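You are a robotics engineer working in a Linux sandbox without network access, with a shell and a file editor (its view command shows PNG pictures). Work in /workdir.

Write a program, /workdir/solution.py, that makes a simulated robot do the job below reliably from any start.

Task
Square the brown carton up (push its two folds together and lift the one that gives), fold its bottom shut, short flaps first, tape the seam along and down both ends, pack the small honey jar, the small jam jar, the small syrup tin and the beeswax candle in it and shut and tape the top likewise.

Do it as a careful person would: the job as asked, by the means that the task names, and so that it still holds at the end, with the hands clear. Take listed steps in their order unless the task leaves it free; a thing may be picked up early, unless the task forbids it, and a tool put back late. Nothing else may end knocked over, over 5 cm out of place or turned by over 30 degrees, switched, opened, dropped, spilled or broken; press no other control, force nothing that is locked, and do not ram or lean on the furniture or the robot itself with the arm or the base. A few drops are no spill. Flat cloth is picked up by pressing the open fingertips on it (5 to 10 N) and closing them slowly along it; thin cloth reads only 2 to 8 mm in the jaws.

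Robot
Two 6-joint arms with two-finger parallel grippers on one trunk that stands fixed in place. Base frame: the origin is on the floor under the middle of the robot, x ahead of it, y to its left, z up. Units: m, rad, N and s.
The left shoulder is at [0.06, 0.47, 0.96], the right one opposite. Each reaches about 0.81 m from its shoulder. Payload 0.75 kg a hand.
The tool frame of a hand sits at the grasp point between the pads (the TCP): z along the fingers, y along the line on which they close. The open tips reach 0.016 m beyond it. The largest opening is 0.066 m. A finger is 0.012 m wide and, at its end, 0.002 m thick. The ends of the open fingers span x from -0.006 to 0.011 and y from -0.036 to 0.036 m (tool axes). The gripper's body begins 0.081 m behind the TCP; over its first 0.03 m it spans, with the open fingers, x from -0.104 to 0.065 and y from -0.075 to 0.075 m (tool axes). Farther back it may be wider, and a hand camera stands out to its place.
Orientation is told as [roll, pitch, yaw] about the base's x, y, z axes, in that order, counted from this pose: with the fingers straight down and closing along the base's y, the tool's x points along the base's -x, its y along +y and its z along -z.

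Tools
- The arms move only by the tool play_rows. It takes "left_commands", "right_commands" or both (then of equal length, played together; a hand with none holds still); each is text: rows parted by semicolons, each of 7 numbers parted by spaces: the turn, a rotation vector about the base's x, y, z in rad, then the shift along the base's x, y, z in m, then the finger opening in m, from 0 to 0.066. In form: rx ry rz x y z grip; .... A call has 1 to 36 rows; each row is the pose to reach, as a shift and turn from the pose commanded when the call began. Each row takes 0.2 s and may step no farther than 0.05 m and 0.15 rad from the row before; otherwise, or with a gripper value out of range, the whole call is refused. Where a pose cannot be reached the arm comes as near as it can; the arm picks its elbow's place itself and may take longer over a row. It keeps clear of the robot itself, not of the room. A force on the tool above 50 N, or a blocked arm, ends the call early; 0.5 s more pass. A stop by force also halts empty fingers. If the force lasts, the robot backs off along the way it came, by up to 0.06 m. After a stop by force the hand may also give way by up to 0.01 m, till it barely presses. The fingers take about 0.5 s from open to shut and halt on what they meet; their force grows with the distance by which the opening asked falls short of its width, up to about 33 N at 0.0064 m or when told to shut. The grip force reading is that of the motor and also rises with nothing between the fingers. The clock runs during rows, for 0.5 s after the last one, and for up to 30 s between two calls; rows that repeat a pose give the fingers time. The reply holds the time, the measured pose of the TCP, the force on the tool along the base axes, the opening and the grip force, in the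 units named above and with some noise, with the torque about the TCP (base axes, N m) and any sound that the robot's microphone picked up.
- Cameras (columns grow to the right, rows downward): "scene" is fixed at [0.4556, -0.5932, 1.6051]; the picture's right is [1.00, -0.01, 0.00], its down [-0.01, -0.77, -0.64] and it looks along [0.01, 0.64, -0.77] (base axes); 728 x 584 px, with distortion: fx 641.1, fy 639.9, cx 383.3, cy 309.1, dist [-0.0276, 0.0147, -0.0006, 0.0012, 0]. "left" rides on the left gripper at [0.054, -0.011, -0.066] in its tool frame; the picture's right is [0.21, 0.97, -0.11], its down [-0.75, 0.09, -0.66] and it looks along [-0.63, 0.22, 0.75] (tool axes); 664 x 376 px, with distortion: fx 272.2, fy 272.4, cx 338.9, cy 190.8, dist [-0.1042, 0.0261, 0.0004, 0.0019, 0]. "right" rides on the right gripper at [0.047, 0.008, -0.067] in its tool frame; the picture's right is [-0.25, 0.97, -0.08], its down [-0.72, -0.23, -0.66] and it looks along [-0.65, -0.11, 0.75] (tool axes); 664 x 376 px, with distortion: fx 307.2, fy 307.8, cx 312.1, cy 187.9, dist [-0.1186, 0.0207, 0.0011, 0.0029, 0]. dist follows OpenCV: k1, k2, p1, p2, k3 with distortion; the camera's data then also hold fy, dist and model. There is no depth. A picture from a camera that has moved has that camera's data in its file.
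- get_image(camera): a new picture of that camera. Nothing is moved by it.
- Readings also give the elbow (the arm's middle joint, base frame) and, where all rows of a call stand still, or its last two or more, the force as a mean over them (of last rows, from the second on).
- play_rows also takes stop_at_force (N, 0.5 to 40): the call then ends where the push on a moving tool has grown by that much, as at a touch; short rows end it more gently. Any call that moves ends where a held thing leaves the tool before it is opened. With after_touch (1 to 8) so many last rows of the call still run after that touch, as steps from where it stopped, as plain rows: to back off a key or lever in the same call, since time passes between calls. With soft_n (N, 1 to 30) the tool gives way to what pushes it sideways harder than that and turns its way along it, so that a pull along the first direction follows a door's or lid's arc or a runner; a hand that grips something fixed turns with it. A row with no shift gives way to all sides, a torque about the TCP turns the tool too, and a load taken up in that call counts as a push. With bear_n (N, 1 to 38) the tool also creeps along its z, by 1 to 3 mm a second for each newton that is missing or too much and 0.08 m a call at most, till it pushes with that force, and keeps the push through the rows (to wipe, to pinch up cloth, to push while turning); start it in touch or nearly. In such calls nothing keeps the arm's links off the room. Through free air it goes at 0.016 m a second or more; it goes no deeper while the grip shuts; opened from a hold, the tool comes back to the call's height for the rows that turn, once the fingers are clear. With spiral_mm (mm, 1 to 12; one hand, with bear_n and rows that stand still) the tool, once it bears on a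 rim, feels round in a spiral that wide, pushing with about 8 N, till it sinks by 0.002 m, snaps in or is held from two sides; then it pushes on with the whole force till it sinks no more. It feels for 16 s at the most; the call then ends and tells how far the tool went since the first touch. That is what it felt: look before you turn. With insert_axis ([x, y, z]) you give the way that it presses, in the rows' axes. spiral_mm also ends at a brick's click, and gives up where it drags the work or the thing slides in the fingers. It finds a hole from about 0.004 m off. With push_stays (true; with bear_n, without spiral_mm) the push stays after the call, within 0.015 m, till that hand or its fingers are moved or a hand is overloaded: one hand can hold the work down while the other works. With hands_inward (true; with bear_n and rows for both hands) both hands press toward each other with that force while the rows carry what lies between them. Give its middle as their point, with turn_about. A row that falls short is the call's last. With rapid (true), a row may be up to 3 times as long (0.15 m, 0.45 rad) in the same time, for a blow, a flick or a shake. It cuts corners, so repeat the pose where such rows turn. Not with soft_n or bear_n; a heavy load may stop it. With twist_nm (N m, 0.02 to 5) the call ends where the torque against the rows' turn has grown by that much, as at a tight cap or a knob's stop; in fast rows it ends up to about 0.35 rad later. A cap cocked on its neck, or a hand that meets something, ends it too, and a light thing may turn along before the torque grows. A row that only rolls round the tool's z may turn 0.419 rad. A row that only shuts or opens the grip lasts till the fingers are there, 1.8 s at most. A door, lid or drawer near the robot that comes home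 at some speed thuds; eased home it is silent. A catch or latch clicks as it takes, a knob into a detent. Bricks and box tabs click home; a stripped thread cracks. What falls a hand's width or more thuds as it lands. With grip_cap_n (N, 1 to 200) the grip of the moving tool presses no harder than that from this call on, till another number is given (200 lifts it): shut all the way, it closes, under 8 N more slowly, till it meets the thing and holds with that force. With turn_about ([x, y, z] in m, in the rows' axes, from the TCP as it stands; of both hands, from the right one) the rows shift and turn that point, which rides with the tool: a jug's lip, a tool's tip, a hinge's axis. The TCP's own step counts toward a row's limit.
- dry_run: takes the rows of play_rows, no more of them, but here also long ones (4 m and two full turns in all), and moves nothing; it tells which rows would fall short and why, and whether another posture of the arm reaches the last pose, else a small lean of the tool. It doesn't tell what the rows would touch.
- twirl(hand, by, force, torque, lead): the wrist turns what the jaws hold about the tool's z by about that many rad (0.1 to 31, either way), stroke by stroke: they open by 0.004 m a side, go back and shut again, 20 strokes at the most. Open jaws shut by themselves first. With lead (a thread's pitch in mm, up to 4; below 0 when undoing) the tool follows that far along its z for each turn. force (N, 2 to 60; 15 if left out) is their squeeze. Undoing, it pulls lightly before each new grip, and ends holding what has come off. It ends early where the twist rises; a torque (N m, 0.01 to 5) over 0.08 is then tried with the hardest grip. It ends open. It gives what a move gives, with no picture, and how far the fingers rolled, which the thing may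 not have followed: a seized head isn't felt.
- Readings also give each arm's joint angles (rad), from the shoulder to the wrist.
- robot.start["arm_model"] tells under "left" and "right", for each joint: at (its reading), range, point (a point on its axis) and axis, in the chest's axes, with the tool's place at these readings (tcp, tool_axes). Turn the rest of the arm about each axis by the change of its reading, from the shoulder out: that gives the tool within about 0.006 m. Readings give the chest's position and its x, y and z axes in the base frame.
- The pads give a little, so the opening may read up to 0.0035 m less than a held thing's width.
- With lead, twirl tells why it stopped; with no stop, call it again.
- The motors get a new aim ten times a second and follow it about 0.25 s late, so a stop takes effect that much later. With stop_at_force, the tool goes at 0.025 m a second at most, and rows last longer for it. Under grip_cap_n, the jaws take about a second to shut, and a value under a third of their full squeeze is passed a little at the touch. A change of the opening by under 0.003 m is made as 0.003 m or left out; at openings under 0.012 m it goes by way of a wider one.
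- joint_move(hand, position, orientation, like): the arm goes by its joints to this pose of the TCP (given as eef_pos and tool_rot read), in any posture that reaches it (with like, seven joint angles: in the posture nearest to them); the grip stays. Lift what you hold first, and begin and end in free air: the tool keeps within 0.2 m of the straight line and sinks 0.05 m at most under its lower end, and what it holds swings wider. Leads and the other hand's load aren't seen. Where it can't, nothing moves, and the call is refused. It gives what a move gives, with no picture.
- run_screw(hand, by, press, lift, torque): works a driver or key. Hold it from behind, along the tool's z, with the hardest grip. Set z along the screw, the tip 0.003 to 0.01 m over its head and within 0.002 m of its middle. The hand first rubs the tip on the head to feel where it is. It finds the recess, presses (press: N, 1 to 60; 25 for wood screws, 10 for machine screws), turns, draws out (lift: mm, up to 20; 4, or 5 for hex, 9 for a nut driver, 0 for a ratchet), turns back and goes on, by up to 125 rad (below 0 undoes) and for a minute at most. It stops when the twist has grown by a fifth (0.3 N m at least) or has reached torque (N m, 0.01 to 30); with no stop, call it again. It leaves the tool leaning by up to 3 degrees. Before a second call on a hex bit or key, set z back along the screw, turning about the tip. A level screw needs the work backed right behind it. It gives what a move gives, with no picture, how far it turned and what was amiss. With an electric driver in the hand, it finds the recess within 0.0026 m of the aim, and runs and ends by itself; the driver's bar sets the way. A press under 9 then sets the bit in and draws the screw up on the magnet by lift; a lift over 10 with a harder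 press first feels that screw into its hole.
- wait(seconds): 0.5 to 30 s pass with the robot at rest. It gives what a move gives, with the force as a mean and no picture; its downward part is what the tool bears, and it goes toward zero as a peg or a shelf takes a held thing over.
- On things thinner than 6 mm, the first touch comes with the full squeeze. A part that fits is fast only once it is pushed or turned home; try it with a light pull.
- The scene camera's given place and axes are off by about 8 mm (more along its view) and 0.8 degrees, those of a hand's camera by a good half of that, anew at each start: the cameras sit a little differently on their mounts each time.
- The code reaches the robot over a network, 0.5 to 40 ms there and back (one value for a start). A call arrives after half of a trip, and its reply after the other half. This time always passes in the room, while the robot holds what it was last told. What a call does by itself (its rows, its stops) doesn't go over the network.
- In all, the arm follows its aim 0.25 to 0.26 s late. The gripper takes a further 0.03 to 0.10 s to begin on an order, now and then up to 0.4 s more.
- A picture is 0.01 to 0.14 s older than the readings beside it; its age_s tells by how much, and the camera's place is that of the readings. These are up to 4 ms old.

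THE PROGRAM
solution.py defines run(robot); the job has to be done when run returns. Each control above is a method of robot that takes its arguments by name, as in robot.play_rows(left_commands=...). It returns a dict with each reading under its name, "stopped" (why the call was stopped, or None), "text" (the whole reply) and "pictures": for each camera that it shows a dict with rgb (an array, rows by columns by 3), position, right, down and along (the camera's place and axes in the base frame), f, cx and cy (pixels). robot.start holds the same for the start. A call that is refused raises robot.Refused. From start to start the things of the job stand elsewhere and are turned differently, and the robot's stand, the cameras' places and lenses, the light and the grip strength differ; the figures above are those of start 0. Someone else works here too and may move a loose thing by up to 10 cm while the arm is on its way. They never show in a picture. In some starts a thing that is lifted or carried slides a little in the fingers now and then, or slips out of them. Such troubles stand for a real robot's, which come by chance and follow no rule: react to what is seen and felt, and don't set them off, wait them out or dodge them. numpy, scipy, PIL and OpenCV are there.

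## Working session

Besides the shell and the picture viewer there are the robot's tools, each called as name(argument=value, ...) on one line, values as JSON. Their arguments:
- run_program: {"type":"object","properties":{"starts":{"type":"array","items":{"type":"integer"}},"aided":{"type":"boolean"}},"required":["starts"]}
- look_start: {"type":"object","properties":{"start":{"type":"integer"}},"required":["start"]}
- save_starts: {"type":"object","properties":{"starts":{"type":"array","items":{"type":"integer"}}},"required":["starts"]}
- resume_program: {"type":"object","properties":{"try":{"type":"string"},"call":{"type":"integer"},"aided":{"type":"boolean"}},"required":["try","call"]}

Start 0 reads:
clock: 0.0
left_eef_pos: [0.3142, 0.1645, 1.0904]
left_tool_rot: [0.01, 0.009, 0.002]
left_contact_force: [0.4, -0.5, 1.0]
left_moment: [0.02, 0.04, -0.01]
left_grip_width: 0.066
left_gripper_force: 0.1
left_joint angles: [0.876, 0.148, 0.0, 1.281, 0.0, 1.726, 0.876]
left_elbow: [0.1262, 0.3911, 1.248]
right_eef_pos: [0.2712, -0.1042, 1.0596]
right_tool_rot: [-0.012, 0.006, 0.002]
right_contact_force: [0.9, 0.9, -0.5]
right_moment: [0.02, -0.01, 0.01]
right_grip_width: 0.066
right_gripper_force: 0.0
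right_joint angles: [1.047, 0.227, 0.0, 1.276, 0.0, 1.651, 1.044]
right_elbow: [0.123, -0.3609, 1.2391]
chest position: [-0.0001, -0.0001, 0.9601]
chest axes: [[1.0, 0.0003, 0.0], [-0.0003, 1.0, 0.0], [0.0, 0.0, 1.0]]
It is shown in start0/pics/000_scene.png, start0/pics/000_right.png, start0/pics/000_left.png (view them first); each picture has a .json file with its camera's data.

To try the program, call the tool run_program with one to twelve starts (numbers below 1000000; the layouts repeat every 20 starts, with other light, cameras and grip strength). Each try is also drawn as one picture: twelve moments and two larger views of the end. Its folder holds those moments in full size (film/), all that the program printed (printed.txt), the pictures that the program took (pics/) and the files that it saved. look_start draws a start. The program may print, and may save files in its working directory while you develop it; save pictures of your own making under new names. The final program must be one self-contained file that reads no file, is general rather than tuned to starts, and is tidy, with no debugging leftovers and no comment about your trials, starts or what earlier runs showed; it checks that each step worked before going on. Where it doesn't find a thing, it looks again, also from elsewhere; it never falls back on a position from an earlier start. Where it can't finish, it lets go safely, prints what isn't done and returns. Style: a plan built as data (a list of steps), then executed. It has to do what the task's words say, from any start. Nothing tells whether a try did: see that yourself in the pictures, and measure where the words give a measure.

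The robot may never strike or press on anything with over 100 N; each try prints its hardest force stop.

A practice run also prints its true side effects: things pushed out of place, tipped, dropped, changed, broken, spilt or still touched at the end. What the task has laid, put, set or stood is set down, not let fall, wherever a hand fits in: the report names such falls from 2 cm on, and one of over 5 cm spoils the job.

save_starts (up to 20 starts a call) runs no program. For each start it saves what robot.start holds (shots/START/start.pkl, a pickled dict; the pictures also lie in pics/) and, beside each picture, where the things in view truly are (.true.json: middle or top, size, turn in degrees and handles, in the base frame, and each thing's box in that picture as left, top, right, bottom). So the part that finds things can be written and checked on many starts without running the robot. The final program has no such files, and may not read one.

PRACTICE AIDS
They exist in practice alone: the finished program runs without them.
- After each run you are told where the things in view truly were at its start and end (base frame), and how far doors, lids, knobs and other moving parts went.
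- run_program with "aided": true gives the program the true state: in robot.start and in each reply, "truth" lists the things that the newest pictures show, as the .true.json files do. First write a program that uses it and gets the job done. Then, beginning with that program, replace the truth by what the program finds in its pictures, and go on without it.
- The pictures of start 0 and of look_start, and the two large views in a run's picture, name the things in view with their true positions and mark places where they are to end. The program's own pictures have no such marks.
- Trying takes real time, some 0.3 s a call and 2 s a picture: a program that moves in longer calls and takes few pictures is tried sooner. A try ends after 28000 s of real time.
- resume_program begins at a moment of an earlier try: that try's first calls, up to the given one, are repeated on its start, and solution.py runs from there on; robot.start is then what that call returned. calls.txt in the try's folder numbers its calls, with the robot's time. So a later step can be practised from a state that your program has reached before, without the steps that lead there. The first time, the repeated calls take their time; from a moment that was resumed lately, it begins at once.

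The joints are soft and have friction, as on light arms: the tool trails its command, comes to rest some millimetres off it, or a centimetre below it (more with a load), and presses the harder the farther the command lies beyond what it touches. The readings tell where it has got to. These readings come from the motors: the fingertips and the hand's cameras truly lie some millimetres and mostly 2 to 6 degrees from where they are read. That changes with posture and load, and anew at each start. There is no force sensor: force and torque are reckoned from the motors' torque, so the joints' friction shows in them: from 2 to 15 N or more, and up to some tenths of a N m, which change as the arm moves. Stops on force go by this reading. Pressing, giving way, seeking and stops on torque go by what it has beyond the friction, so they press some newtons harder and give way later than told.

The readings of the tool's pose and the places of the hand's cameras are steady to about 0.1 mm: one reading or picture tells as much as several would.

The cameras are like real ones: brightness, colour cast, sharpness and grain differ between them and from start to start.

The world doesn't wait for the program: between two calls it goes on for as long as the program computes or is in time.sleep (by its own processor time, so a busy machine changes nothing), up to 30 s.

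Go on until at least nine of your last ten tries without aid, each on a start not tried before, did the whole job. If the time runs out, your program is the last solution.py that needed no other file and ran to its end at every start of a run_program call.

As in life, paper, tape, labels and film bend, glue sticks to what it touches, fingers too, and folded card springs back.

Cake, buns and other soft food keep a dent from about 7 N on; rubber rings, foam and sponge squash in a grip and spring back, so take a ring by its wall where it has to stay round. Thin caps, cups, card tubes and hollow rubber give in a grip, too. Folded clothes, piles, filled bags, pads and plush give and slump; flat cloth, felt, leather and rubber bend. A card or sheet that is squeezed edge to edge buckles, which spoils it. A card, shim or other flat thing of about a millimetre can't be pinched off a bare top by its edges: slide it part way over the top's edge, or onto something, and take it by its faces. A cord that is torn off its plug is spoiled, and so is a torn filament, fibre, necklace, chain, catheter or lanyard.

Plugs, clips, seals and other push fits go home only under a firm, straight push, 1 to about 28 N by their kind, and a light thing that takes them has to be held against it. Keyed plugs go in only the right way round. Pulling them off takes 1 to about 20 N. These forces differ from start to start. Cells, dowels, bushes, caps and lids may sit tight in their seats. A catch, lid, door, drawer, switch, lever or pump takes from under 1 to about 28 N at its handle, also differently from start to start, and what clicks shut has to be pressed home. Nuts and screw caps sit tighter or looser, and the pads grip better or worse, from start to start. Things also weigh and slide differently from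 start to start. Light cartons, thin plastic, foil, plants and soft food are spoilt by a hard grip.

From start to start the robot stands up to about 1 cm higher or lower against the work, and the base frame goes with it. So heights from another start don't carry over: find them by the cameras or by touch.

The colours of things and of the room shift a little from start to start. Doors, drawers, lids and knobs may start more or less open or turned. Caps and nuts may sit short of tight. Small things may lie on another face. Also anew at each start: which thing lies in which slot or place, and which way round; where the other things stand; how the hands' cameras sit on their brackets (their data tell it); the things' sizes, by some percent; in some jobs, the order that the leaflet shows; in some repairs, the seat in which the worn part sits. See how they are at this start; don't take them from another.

```bash
cd /workdir; ls -laR . | head -50; cat start0/pics/*.json; nproc; free -g; python3 -c "import cv2, scipy, numpy; print(cv2.__version__, scipy.__version__, numpy.__version__)"
```

```text
.:
total 16
drwxr-xr-x  4 agent agent 4096 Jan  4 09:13 .
drwxr-xr-x 22 root  root  4096 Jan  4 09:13 ..
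drwxr-xr-x  2 agent agent 4096 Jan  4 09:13 pics
drwxr-xr-x  3 agent agent 4096 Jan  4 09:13 start0

./pics:
total 8
drwxr-xr-x 2 agent agent 4096 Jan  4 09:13 .
drwxr-xr-x 4 agent agent 4096 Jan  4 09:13 ..

./start0:
total 12
drwxr-xr-x 3 agent agent 4096 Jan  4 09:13 .
drwxr-xr-x 4 agent agent 4096 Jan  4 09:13 ..
drwxr-xr-x 2 agent agent 4096 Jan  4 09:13 pics

./start0/pics:
total 1384
drwxr-xr-x 2 agent agent   4096 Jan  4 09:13 .
drwxr-xr-x 3 agent agent   4096 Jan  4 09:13 ..
-rw-r--r-- 1 agent agent    274 Jan  1  1970 000_left.json
-rw-r--r-- 1 agent agent 388972 Jan  1  1970 000_left.png
-rw-r--r-- 1 agent agent    277 Jan  1  1970 000_right.json
-rw-r--r-- 1 agent agent 321810 Jan  1  1970 000_right.png
-rw-r--r-- 1 agent agent    278 Jan  1  1970 000_scene.json
-rw-r--r-- 1 agent agent 682772 Jan  1  1970 000_scene.png
{"position": [0.2609, 0.1533, 1.1567], "right": [-0.2136, 0.9691, 0.1231], "down": [0.7553, 0.0839, 0.65], "along": [0.6196, 0.2318, -0.7499], "f": 272.2, "cx": 338.9, "cy": 190.8, "fy": 272.4, "dist": [-0.1042, 0.0261, 0.0004, 0.0019, 0], "model": "radial", "age_s": 0.036}{"position": [0.2235, -0.0962, 1.1254], "right": [0.246, 0.9672, 0.0635], "down": [0.7215, -0.2265, 0.6542], "along": [0.6472, -0.1151, -0.7536], "f": 307.2, "cx": 312.1, "cy": 187.9, "fy": 307.8, "dist": [-0.1186, 0.0207, 0.0011, 0.0029, 0], "model": "radial", "age_s": 0.015}{"position": [0.4556, -0.5932, 1.6051], "right": [0.9999, -0.0128, 0.0], "down": [-0.0098, -0.7655, -0.6433], "along": [0.0082, 0.6433, -0.7656], "f": 641.1, "cx": 383.3, "cy": 309.1, "fy": 639.9, "dist": [-0.0276, 0.0147, -0.0006, 0.0012, 0], "model": "radial", "age_s": 0.097}2
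               total        used        free      shared  buff/cache   available
Mem:               3           0           3           0           0           3
Swap:              0           0           0
4.12.0 1.16.1 2.3.5
```

View /workdir/start0/pics/000_scene.png

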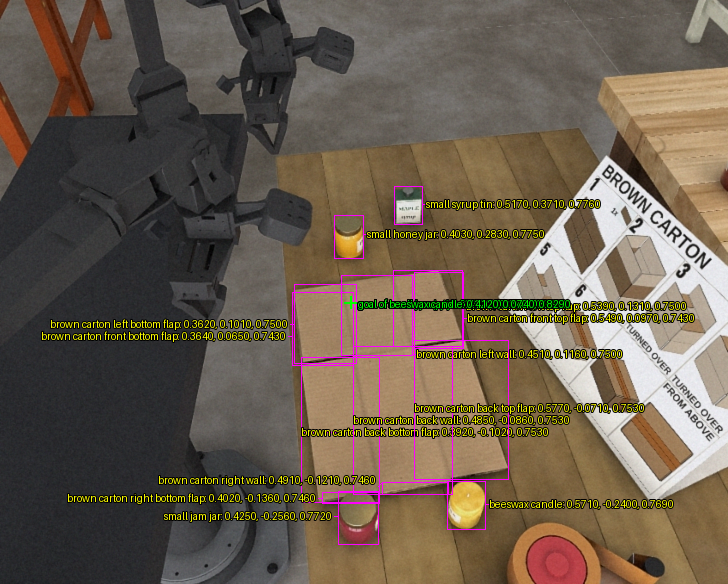

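View /workdir/start0/pics/000_right.png

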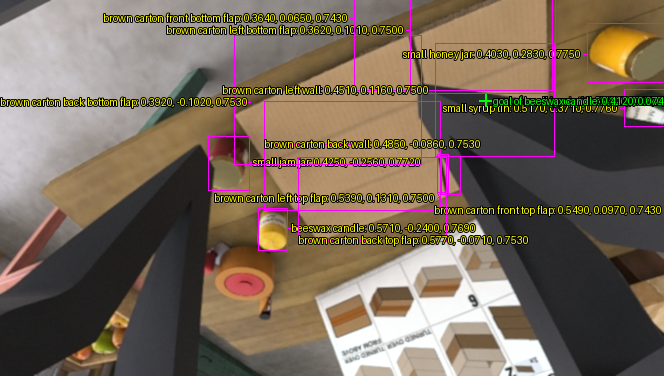

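View /workdir/start0/pics/000_left.png

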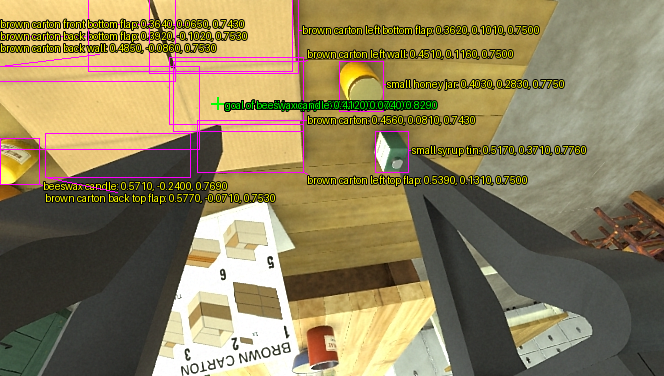

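save_starts(starts=[0,1,2,3,4,5,6,7,8,9,10,11,12,13,14,15,16,17,18,19])

```text
shots/0: start.pkl, pics/000_scene.true.json, pics/000_right.true.json, pics/000_left.true.json
shots/1: start.pkl, pics/000_scene.true.json, pics/000_right.true.json, pics/000_left.true.json
shots/2: start.pkl, pics/000_scene.true.json, pics/000_right.true.json, pics/000_left.true.json
shots/3: start.pkl, pics/000_scene.true.json, pics/000_right.true.json, pics/000_left.true.json
shots/4: start.pkl, pics/000_scene.true.json, pics/000_right.true.json, pics/000_left.true.json
shots/5: start.pkl, pics/000_scene.true.json, pics/000_right.true.json, pics/000_left.true.json
shots/6: start.pkl, pics/000_scene.true.json, pics/000_right.true.json, pics/000_left.true.json
shots/7: start.pkl, pics/000_scene.true.json, pics/000_right.true.json, pics/000_left.true.json
shots/8: start.pkl, pics/000_scene.true.json, pics/000_right.true.json, pics/000_left.true.json
shots/9: start.pkl, pics/000_scene.true.json, pics/000_right.true.json, pics/000_left.true.json
shots/10: start.pkl, pics/000_scene.true.json, pics/000_right.true.json, pics/000_left.true.json
shots/11: start.pkl, pics/000_scene.true.json, pics/000_right.true.json, pics/000_left.true.json
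shots/12: start.pkl, pics/000_scene.true.json, pics/000_right.true.json, pics/000_left.true.json
shots/13: start.pkl, pics/000_scene.true.json, pics/000_right.true.json, pics/000_left.true.json
shots/14: start.pkl, pics/000_scene.true.json, pics/000_right.true.json, pics/000_left.true.json
shots/15: start.pkl, pics/000_scene.true.json, pics/000_right.true.json, pics/000_left.true.json
shots/16: start.pkl, pics/000_scene.true.json, pics/000_right.true.json, pics/000_left.true.json
shots/17: start.pkl, pics/000_scene.true.json, pics/000_right.true.json, pics/000_left.true.json
shots/18: start.pkl, pics/000_scene.true.json, pics/000_right.true.json, pics/000_left.true.json
shots/19: start.pkl, pics/000_scene.true.json, pics/000_right.true.json, pics/000_left.true.json
```

```bash
cd /workdir; ls -la shots/0 shots/0/pics; cat shots/0/pics/000_scene.true.json; echo; python3 -c "
import pickle
d=pickle.load(open('shots/0/start.pkl','rb'))
for k,v in d.items():
    if k=='pictures':
        for c,p in v.items(): print(c,{a:(b.shape if a=='rgb' else b) for a,b in p.items()})
    else: print(k,':',v)
"
```

```text
shots/0:
total 2728
drwxr-xr-x  3 agent agent    4096 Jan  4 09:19 .
drwxr-xr-x 22 agent agent    4096 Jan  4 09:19 ..
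drwxr-xr-x  2 agent agent    4096 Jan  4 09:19 pics
-rw-r--r--  1 agent agent 2778440 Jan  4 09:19 start.pkl

shots/0/pics:
total 1392
drwxr-xr-x 2 agent agent   4096 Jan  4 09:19 .
drwxr-xr-x 3 agent agent   4096 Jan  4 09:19 ..
-rw-r--r-- 1 agent agent    274 Jan  1  1970 000_left.json
-rw-r--r-- 1 agent agent 381729 Jan  1  1970 000_left.png
-rw-r--r-- 1 agent agent   3327 Jan  1  1970 000_left.true.json
-rw-r--r-- 1 agent agent    277 Jan  1  1970 000_right.json
-rw-r--r-- 1 agent agent 303365 Jan  1  1970 000_right.png
-rw-r--r-- 1 agent agent   3365 Jan  1  1970 000_right.true.json
-rw-r--r-- 1 agent agent    278 Jan  1  1970 000_scene.json
-rw-r--r-- 1 agent agent 696653 Jan  1  1970 000_scene.png
-rw-r--r-- 1 agent agent   3430 Jan  1  1970 000_scene.true.json
{"time_s": 0.0, "things": [{"name": "brown carton", "centre": [0.456, 0.081, 0.743], "size": [0.24, 0.101, 0.004], "yaw": -80.0, "tilt": 0, "foot_top_z": [0.741, 0.744]}, {"name": "small honey jar", "centre": [0.403, 0.283, 0.775], "size": [0.052, 0.052, 0.068], "yaw": 103.0, "tilt": 0, "foot_top_z": [0.741, 0.809], "box": [334, 215, 363, 258]}, {"name": "brown carton inside", "top": [0.412, 0.074, 0.829], "size": [0.228, 0.158], "yaw": -80.0}, {"name": "small jam jar", "centre": [0.425, -0.256, 0.772], "size": [0.052, 0.052, 0.062], "yaw": 124.0, "tilt": 0, "foot_top_z": [0.741, 0.803], "box": [338, 491, 378, 544]}, {"name": "small syrup tin", "centre": [0.517, 0.371, 0.776], "size": [0.052, 0.036, 0.071], "yaw": 4.0, "tilt": 0, "foot_top_z": [0.741, 0.812], "box": [394, 186, 422, 224]}, {"name": "beeswax candle", "centre": [0.571, -0.24, 0.769], "size": [0.046, 0.046, 0.056], "yaw": -100.0, "tilt": 0, "foot_top_z": [0.741, 0.797], "box": [447, 481, 485, 529]}, {"name": "brown carton back bottom flap", "centre":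 [0.392, -0.102, 0.753], "handles": [[0.364, -0.146, 0.753]], "moves": "turns", "axis": [0.17, -0.99, 0.0], "pivot": [0.435, -0.095, 0.753], "now": 0.0, "shut_open": [90.0, 0.0], "box": [301, 357, 379, 502]}, {"name": "brown carton right bottom flap", "centre": [0.402, -0.136, 0.746], "handles": [[0.363, -0.115, 0.745]], "moves": "turns", "axis": [-0.17, 0.99, -0.03], "pivot": [0.445, -0.129, 0.746], "now": -0.0, "shut_open": [90.0, 0.0], "box": [322, 492, 379, 503]}, {"name": "brown carton left bottom flap", "centre": [0.362, 0.101, 0.75], "handles": [[0.332, 0.068, 0.751]], "moves": "turns", "axis": [0.17, -0.99, 0.03], "pivot": [0.404, 0.108, 0.75], "now": 0.0, "shut_open": [90.0, 0.0], "box": [294, 284, 356, 363]}, {"name": "brown carton front bottom flap", "centre": [0.364, 0.065, 0.743], "handles": [[0.323, 0.098, 0.743]], "moves": "turns", "axis": [-0.17, 0.99, 0.0], "pivot": [0.406, 0.073, 0.743], "now": 0.0, "shut_open": [90.0, 0.0], "box": [292, 292, 353, 365]}, {"name": "brown carton left wall", "centre": [0.451, 0.116, 0.75], "moves": "turns", "axis": [-0.99, -0.17, 0.0], "pivot": [0.465, 0.032, 0.751], "now": 2.0, "shut_open": [90.0, 0.0], "box": [341, 275, 412, 355]}, {"name": "brown carton back wall", "centre": [0.485, -0.086, 0.753], "moves": "turns", "axis": [-0.99, -0.17, 0.0], "pivot": [0.505, -0.205, 0.751], "now": 178.0, "shut_open": [90.0, 0.0], "box": [353, 346, 452, 494]}, {"name": "brown carton right wall", "centre": [0.491, -0.121, 0.746], "moves": "turns", "axis": [-0.99, -0.17, 0.0], "pivot": [0.476, -0.037, 0.744], "now": 2.0, "shut_open": [90.0, 0.0], "box": [382, 482, 448, 494]}, {"name": "brown carton left top flap", "centre": [0.539, 0.131, 0.75], "handles": [[0.574, 0.136, 0.75]], "moves": "turns", "axis": [-0.17, 0.99, -0.03], "pivot":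 [0.497, 0.123, 0.75], "now": 0.0, "shut_open": [90.0, 0.0], "box": [393, 270, 462, 346]}, {"name": "brown carton front top flap", "centre": [0.549, 0.097, 0.743], "handles": [[0.583, 0.103, 0.743]], "moves": "turns", "axis": [0.17, -0.99, 0.0], "pivot": [0.506, 0.09, 0.743], "now": 0.0, "shut_open": [90.0, 0.0], "box": [414, 272, 463, 348]}, {"name": "brown carton back top flap", "centre": [0.577, -0.071, 0.753], "handles": [[0.612, -0.065, 0.753]], "moves": "turns", "axis": [-0.17, 0.99, 0.0], "pivot": [0.535, -0.078, 0.753], "now": 0.0, "shut_open": [90.0, 0.0], "box": [414, 340, 508, 479]}]}
stopped : None
text : clock: 0.0
left_eef_pos: [0.3142, 0.1645, 1.0904]
left_tool_rot: [0.01, 0.009, 0.002]
left_contact_force: [0.4, -0.5, 1.0]
left_moment: [0.02, 0.04, -0.01]
left_grip_width: 0.066
left_gripper_force: 0.1
left_joint angles: [0.876, 0.148, 0.0, 1.281, 0.0, 1.726, 0.876]
left_elbow: [0.1262, 0.3911, 1.248]
right_eef_pos: [0.2712, -0.1042, 1.0596]
right_tool_rot: [-0.012, 0.006, 0.002]
right_contact_force: [0.9, 0.9, -0.5]
right_moment: [0.02, -0.01, 0.01]
right_grip_width: 0.066
right_gripper_force: 0.0
right_joint angles: [1.047, 0.227, 0.0, 1.276, 0.0, 1.651, 1.044]
right_elbow: [0.123, -0.3609, 1.2391]
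chest position: [-0.0001, -0.0001, 0.9601]
chest axes: [[1.0, 0.0003, 0.0], [-0.0003, 1.0, 0.0], [0.0, 0.0, 1.0]]
clock : 0.0
left_eef_pos : [0.3142, 0.1645, 1.0904]
left_tool_rot : [0.01, 0.009, 0.002]
left_contact_force : [0.4, -0.5, 1.0]
left_moment : [0.02, 0.04, -0.01]
left_grip_width : 0.066
left_gripper_force : 0.1
left_joint angles : [0.876, 0.148, 0.0, 1.281, 0.0, 1.726, 0.876]
left_elbow : [0.1262, 0.3911, 1.248]
right_eef_pos : [0.2712, -0.1042, 1.0596]
right_tool_rot : [-0.012, 0.006, 0.002]
right_contact_force : [0.9, 0.9, -0.5]
right_moment : [0.02, -0.01, 0.01]
right_grip_width : 0.066
right_gripper_force : 0.0
right_joint angles : [1.047, 0.227, 0.0, 1.276, 0.0, 1.651, 1.044]
right_elbow : [0.123, -0.3609, 1.2391]
chest position : [-0.0001, -0.0001, 0.9601]
chest axes : [[1.0, 0.0003, 0.0], [-0.0003, 1.0, 0.0], [0.0, 0.0, 1.0]]
scene {'position': array([ 0.4556, -0.5932,  1.6051]), 'right': array([ 0.9999, -0.0128,  0.    ]), 'down': array([-0.0098, -0.7655, -0.6433]), 'along': array([ 0.0082,  0.6433, -0.7656]), 'f': 641.1, 'cx': 383.3, 'cy': 309.1, 'fy': 639.9, 'dist': array([-0.0276,  0.0147, -0.0006,  0.0012,  0.    ]), 'model': 'radial', 'age_s': 0.097, 'rgb': (584, 728, 3)}
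right {'position': array([ 0.2235, -0.0962,  1.1254]), 'right': array([0.246 , 0.9672, 0.0635]), 'down': array([ 0.7215, -0.2265,  0.6542]), 'along': array([ 0.6472, -0.1151, -0.7536]), 'f': 307.2, 'cx': 312.1, 'cy': 187.9, 'fy': 307.8, 'dist': array([-0.1186,  0.0207,  0.0011,  0.0029,  0.    ]), 'model': 'radial', 'age_s': 0.015, 'rgb': (376, 664, 3)}
left {'position': array([0.2609, 0.1533, 1.1567]), 'right': array([-0.2136,  0.9691,  0.1231]), 'down': array([0.7553, 0.0839, 0.65  ]), 'along': array([ 0.6196,  0.2318, -0.7499]), 'f': 272.2, 'cx': 338.9, 'cy': 190.8, 'fy': 272.4, 'dist': array([-0.1042,  0.0261,  0.0004,  0.0019,  0.    ]), 'model': 'radial', 'age_s': 0.036, 'rgb': (376, 664, 3)}
arm_model : {'left': {'at': [0.87703, 0.1487, 0.0, 1.28072, 0.0, 1.72596, 0.87685], 'range': [[-3.05433, 3.05433], [-1.81514, 1.22173], [0.0, 0.0], [0.03491, 3.10669], [-3.05433, 3.05433], [-1.8326, 2.19911], [-3.05433, 3.05433]], 'point': [[0.06, 0.47, -0.048], [0.06, 0.47, 0.0], [0.06, 0.47, 0.0], [0.1261, 0.3906, 0.2879], [0.2527, 0.2383, 0.316], [0.316, 0.1622, 0.3301], [0.3151, 0.1633, 0.2254]], 'axis': [[0.0, 0.0, -1.0], [0.7688, 0.6395, 0.0], [0.0, 0.0, 0.0], [0.7688, 0.6395, 0.0], [-0.6331, 0.7611, -0.1409], [0.7688, 0.6395, 0.0], [0.0089, -0.0107, 0.9999]], 'slides': [False, False, False, False, False, False, False], 'tcp': [0.3143, 0.1643, 0.1304], 'tool_axes': [[-1.0, -0.0007, 0.0081], [-0.0006, 0.9999, 0.0107], [-0.0081, 0.0107, -0.9999]]}, 'right': {'at': [1.0472, 0.22689, 0.0, 1.27618, 0.0, 1.65178, 1.04441], 'range': [[-3.05433, 3.05433], [-1.81514, 1.22173], [0.0, 0.0], [0.03491, 3.10669], [-3.05433, 3.05433], [-1.8326, 2.19911], [-3.05433, 3.05433]], 'point': [[0.06, -0.47, -0.0481], [0.06, -0.47, 0.0], [0.06, -0.47, 0.0], [0.1228, -0.3613, 0.2789], [0.2225, -0.1885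, 0.2924], [0.2724, -0.1021, 0.2992], [0.2717, -0.1033, 0.1944]], 'axis': [[0.0, 0.0, 1.0], [-0.8661, 0.5, 0.0], [0.0, 0.0, 0.0], [-0.8661, 0.5, 0.0], [0.4988, 0.8641, 0.0676], [-0.8661, 0.4999, 0.0001], [-0.0067, -0.0115, -0.9999]], 'slides': [False, False, False, False, False, False, False], 'tcp': [0.2711, -0.1044, 0.0994], 'tool_axes': [[-1.0, -0.002, 0.0059], [-0.002, 0.9999, -0.0115], [-0.0059, -0.0115, -0.9999]]}}
```

```bash
cd /workdir; mkdir -p my; python3 -c "
import cv2,numpy as np
im=cv2.imread('shots/0/pics/000_scene.png')
cv2.imwrite('my/s0.png',cv2.resize(im,None,fx=2,fy=2,interpolation=cv2.INTER_CUBIC))
for k in range(0,20,6):
    ims=[cv2.imread(f'shots/{min(i,19)}/pics/000_scene.png') for i in range(k,k+6)]
    ims=[cv2.resize(i,(660,530)) for i in ims]
    cv2.imwrite(f'my/m{k}.png',np.vstack([np.hstack(ims[:3]),np.hstack(ims[3:])]))
"
```

```text
(no output)
```

View /workdir/my/s0.png

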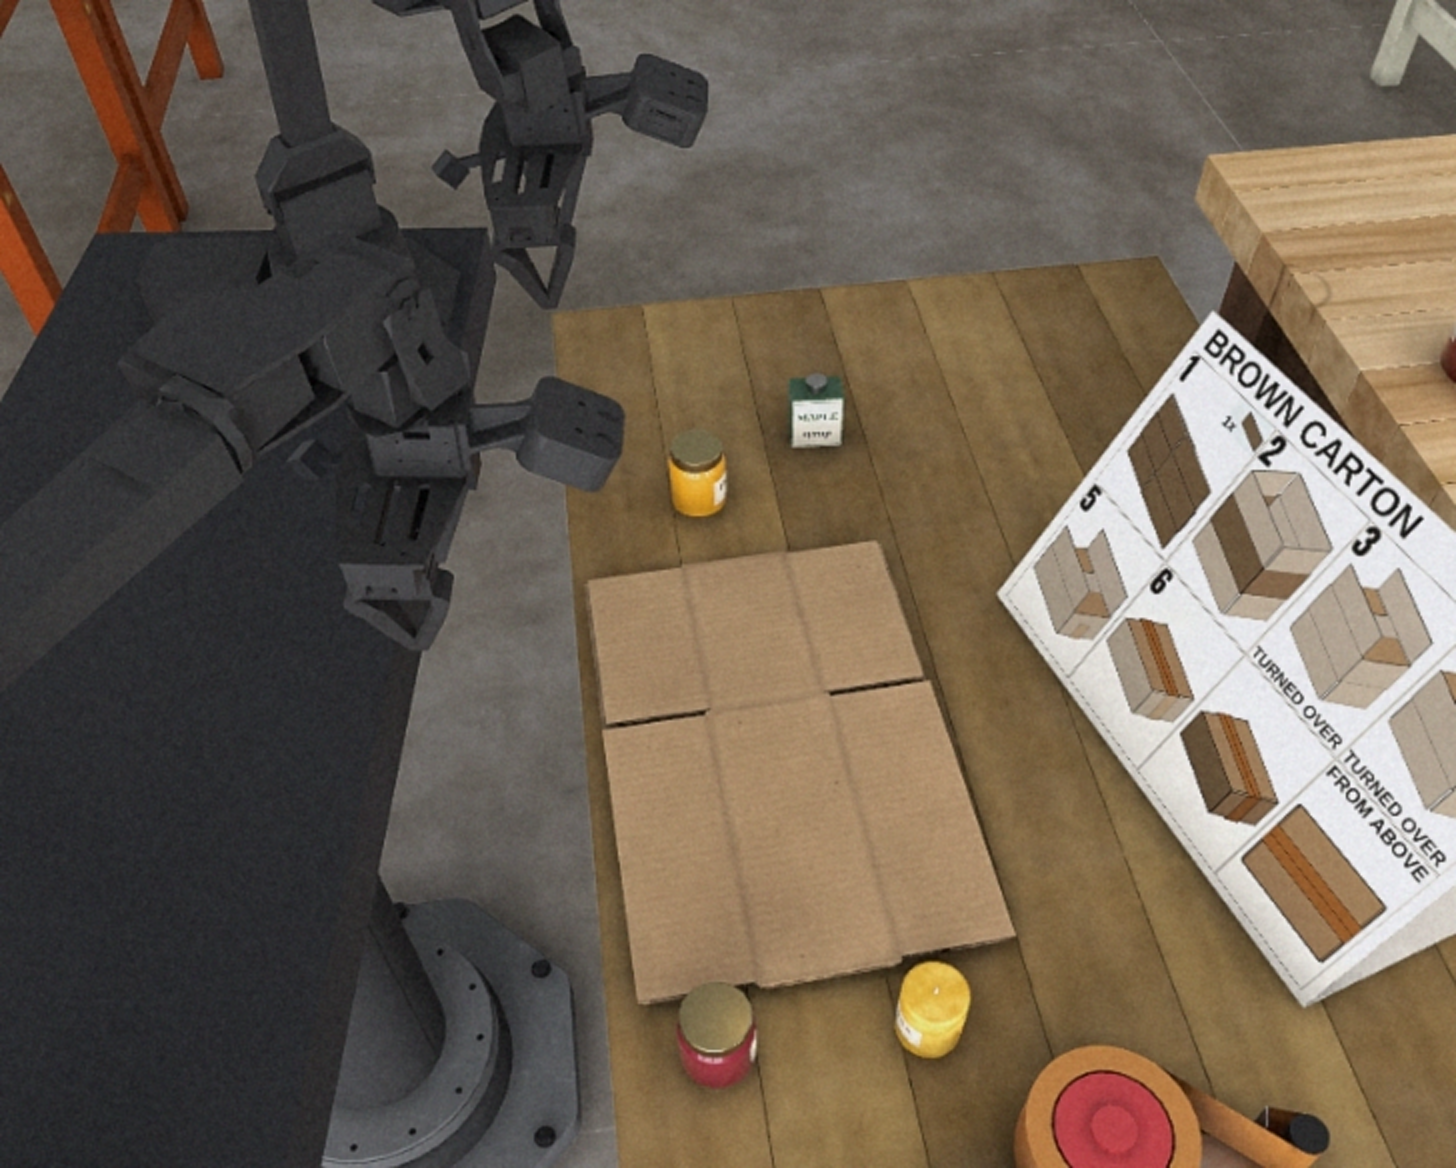

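View /workdir/my/m0.png

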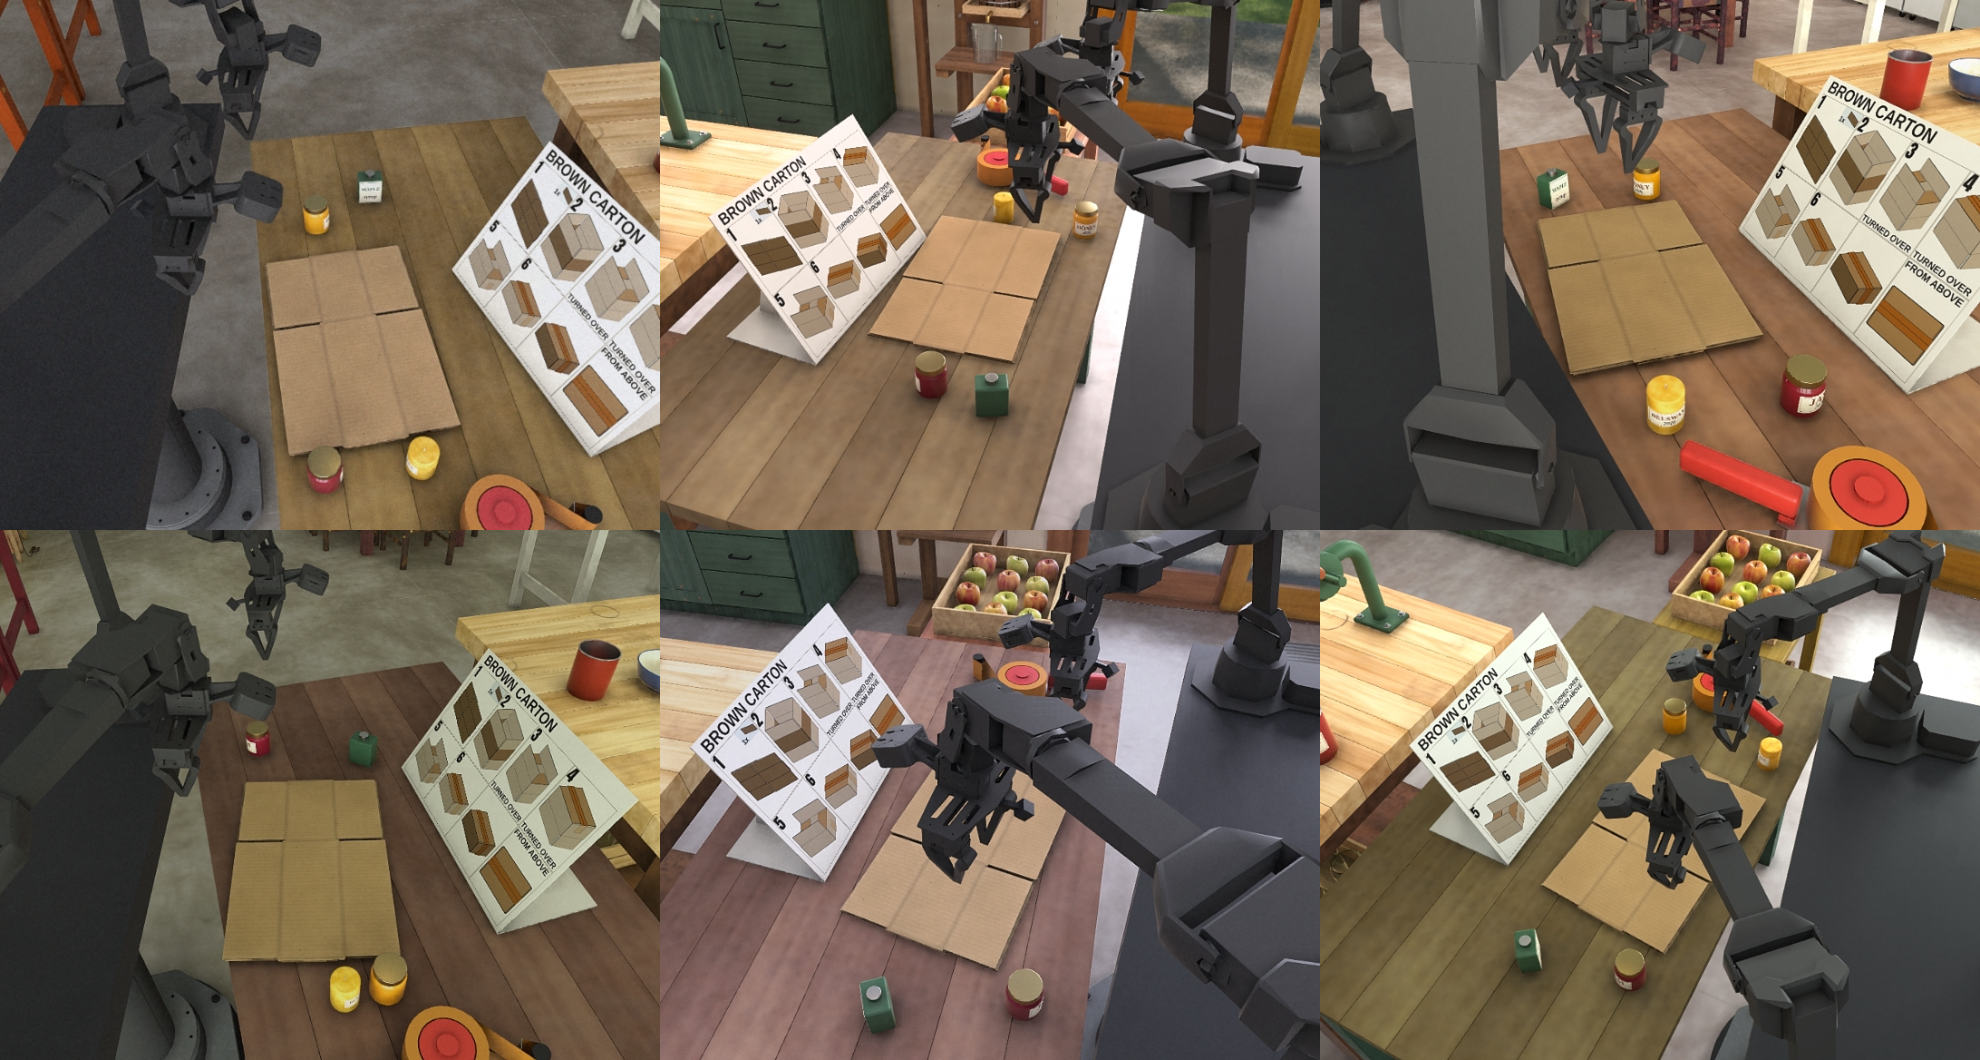

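View /workdir/my/m6.png

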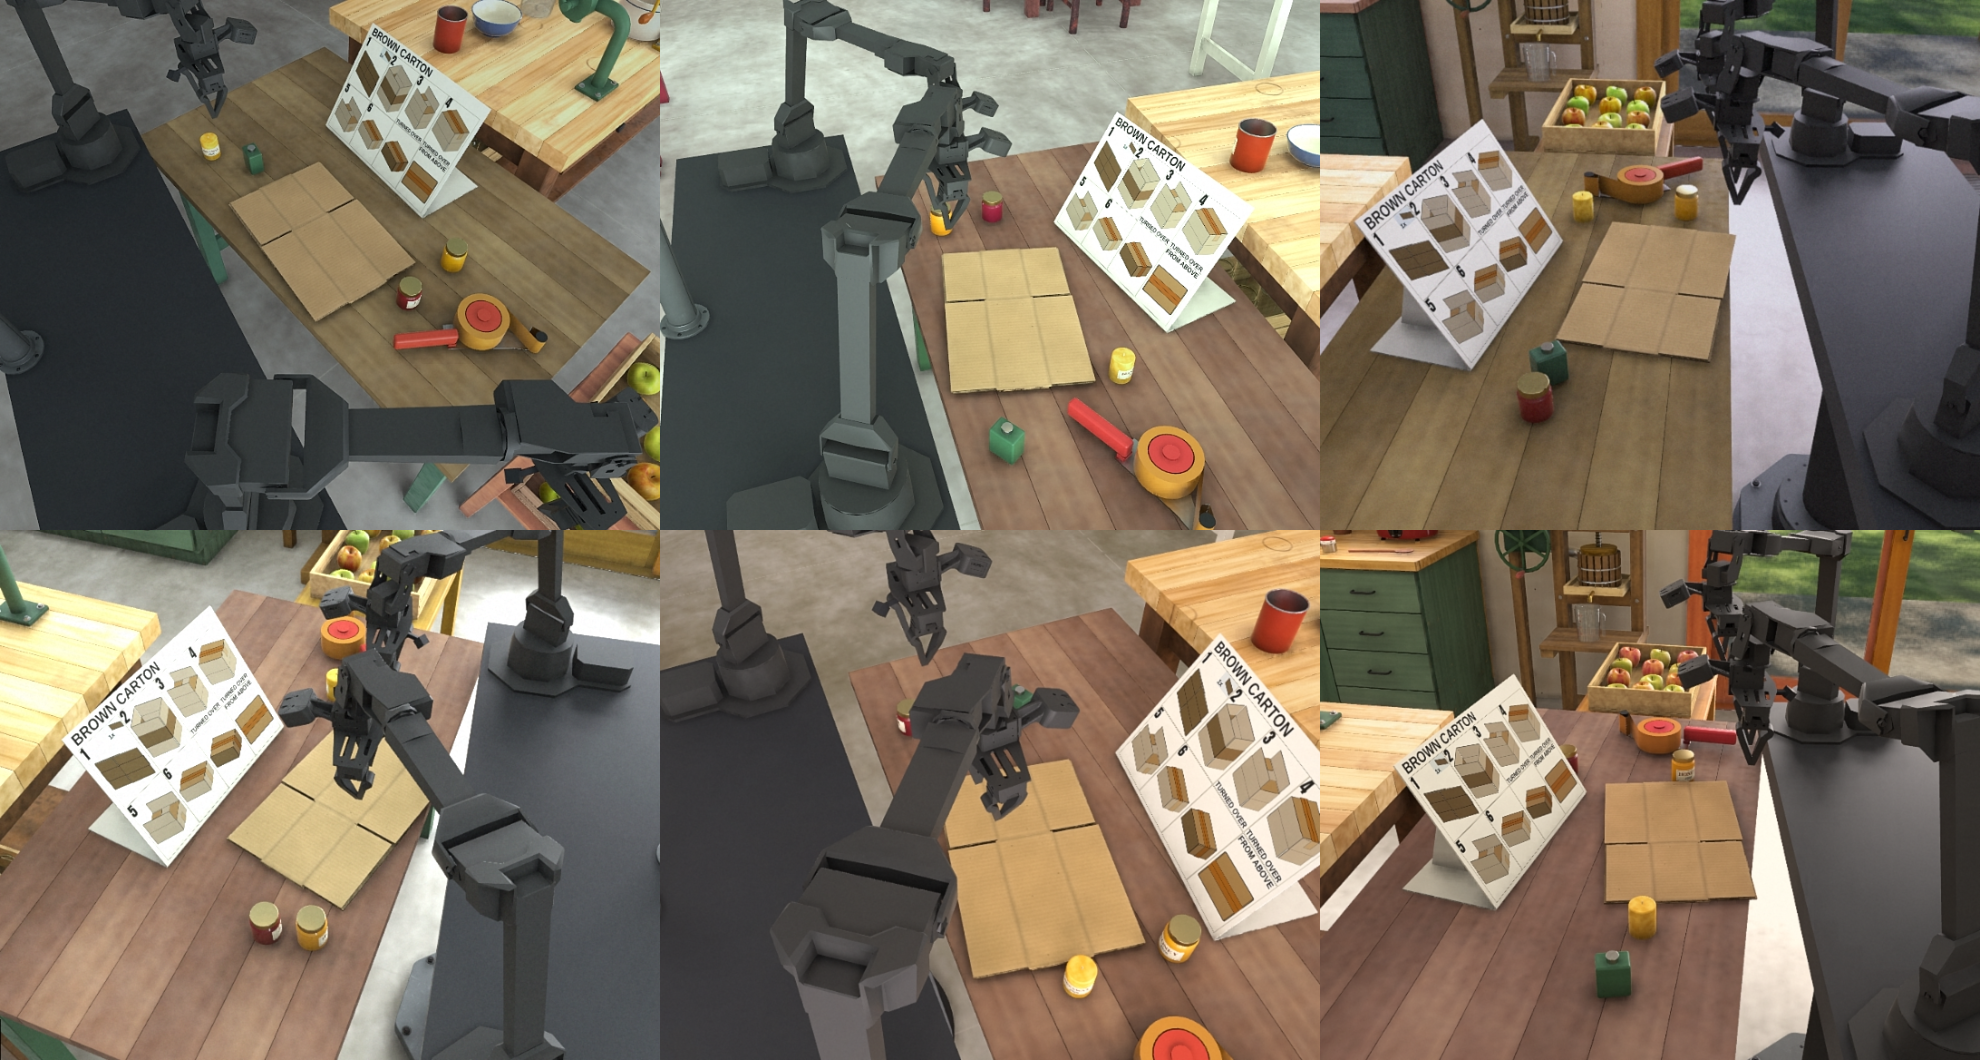

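View /workdir/my/m12.png

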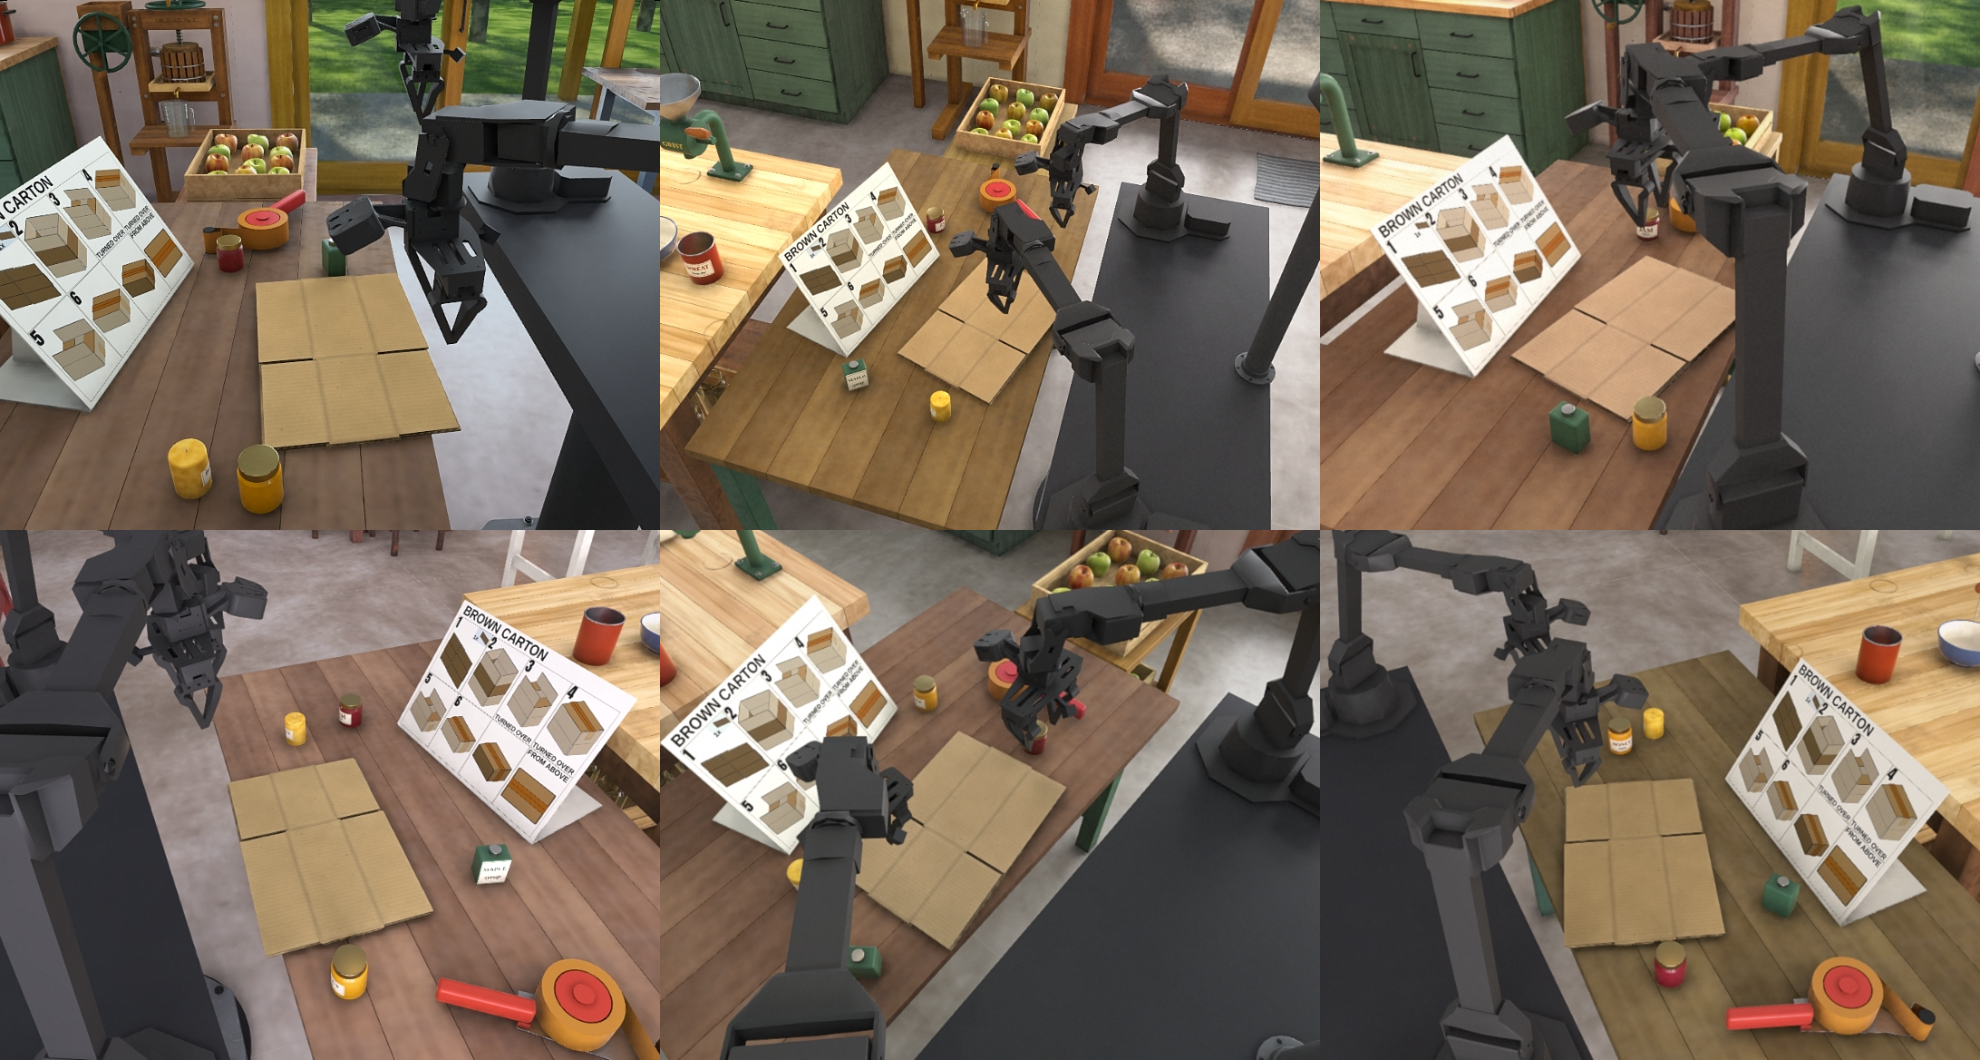

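```bash
cd /workdir; python3 -c "
import json,pickle,numpy as np
names=set()
for s in range(20):
    T={}
    for c in ['scene','left','right']:
        for t in json.load(open(f'shots/{s}/pics/000_{c}.true.json'))['things']:
            T[t['name']]=t
    names|=set(T)
    d=pickle.load(open(f'shots/{s}/start.pkl','rb'))
    c=T['brown carton']
    print(s,'cam',d['pictures']['scene']['position'].round(2),d['pictures']['scene']['f'],d['pictures']['scene']['rgb'].shape[:2],'carton',c['centre'],c['size'],c['yaw'],T['brown carton inside']['size'])
    print('     ',' '.join(f\"{n.split()[-2][:5]}:{T[n]['centre'][:2]}{T[n]['size']}{T[n]['yaw']:.0f}\" for n in T if 'carton' not in n))
print(names)
"
python3 -c "
import cv2,numpy as np
a=cv2.imread('shots/17/pics/000_scene.png')[440:584,430:690]
b=cv2.imread('shots/6/pics/000_scene.png')[290:434,400:660]
c=cv2.imread('shots/8/pics/000_scene.png')[140:284,230:490]
d=cv2.imread('shots/7/pics/000_scene.png')[430:574,420:680]
m=np.vstack([np.hstack([a,b]),np.hstack([c,d])])
cv2.imwrite('my/gun.png',cv2.resize(m,None,fx=3,fy=3,interpolation=cv2.INTER_CUBIC))
"
```

```text
0 cam [ 0.46 -0.59  1.61] 641.1 (584, 728) carton [0.456, 0.081, 0.743] [0.24, 0.101, 0.004] -80.0 [0.228, 0.158]
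      honey:[0.403, 0.283][0.052, 0.052, 0.068]103 jam:[0.425, -0.256][0.052, 0.052, 0.062]124 syrup:[0.517, 0.371][0.052, 0.036, 0.071]4 beesw:[0.571, -0.24][0.046, 0.046, 0.056]-100
1 cam [0.16 0.95 1.54] 748.9 (584, 728) carton [0.487, 0.015, 0.733] [0.24, 0.101, 0.004] -91.0 [0.228, 0.158]
      honey:[0.301, -0.303][0.052, 0.052, 0.068]-161 jam:[0.469, 0.223][0.052, 0.052, 0.062]89 syrup:[0.363, 0.241][0.052, 0.036, 0.071]18 beesw:[0.487, -0.315][0.044, 0.044, 0.059]67Traceback (most recent call last):
  File "<string>", line 11, in <module>
    c=T['brown carton']
      ~^^^^^^^^^^^^^^^^
KeyError: 'brown carton'
```

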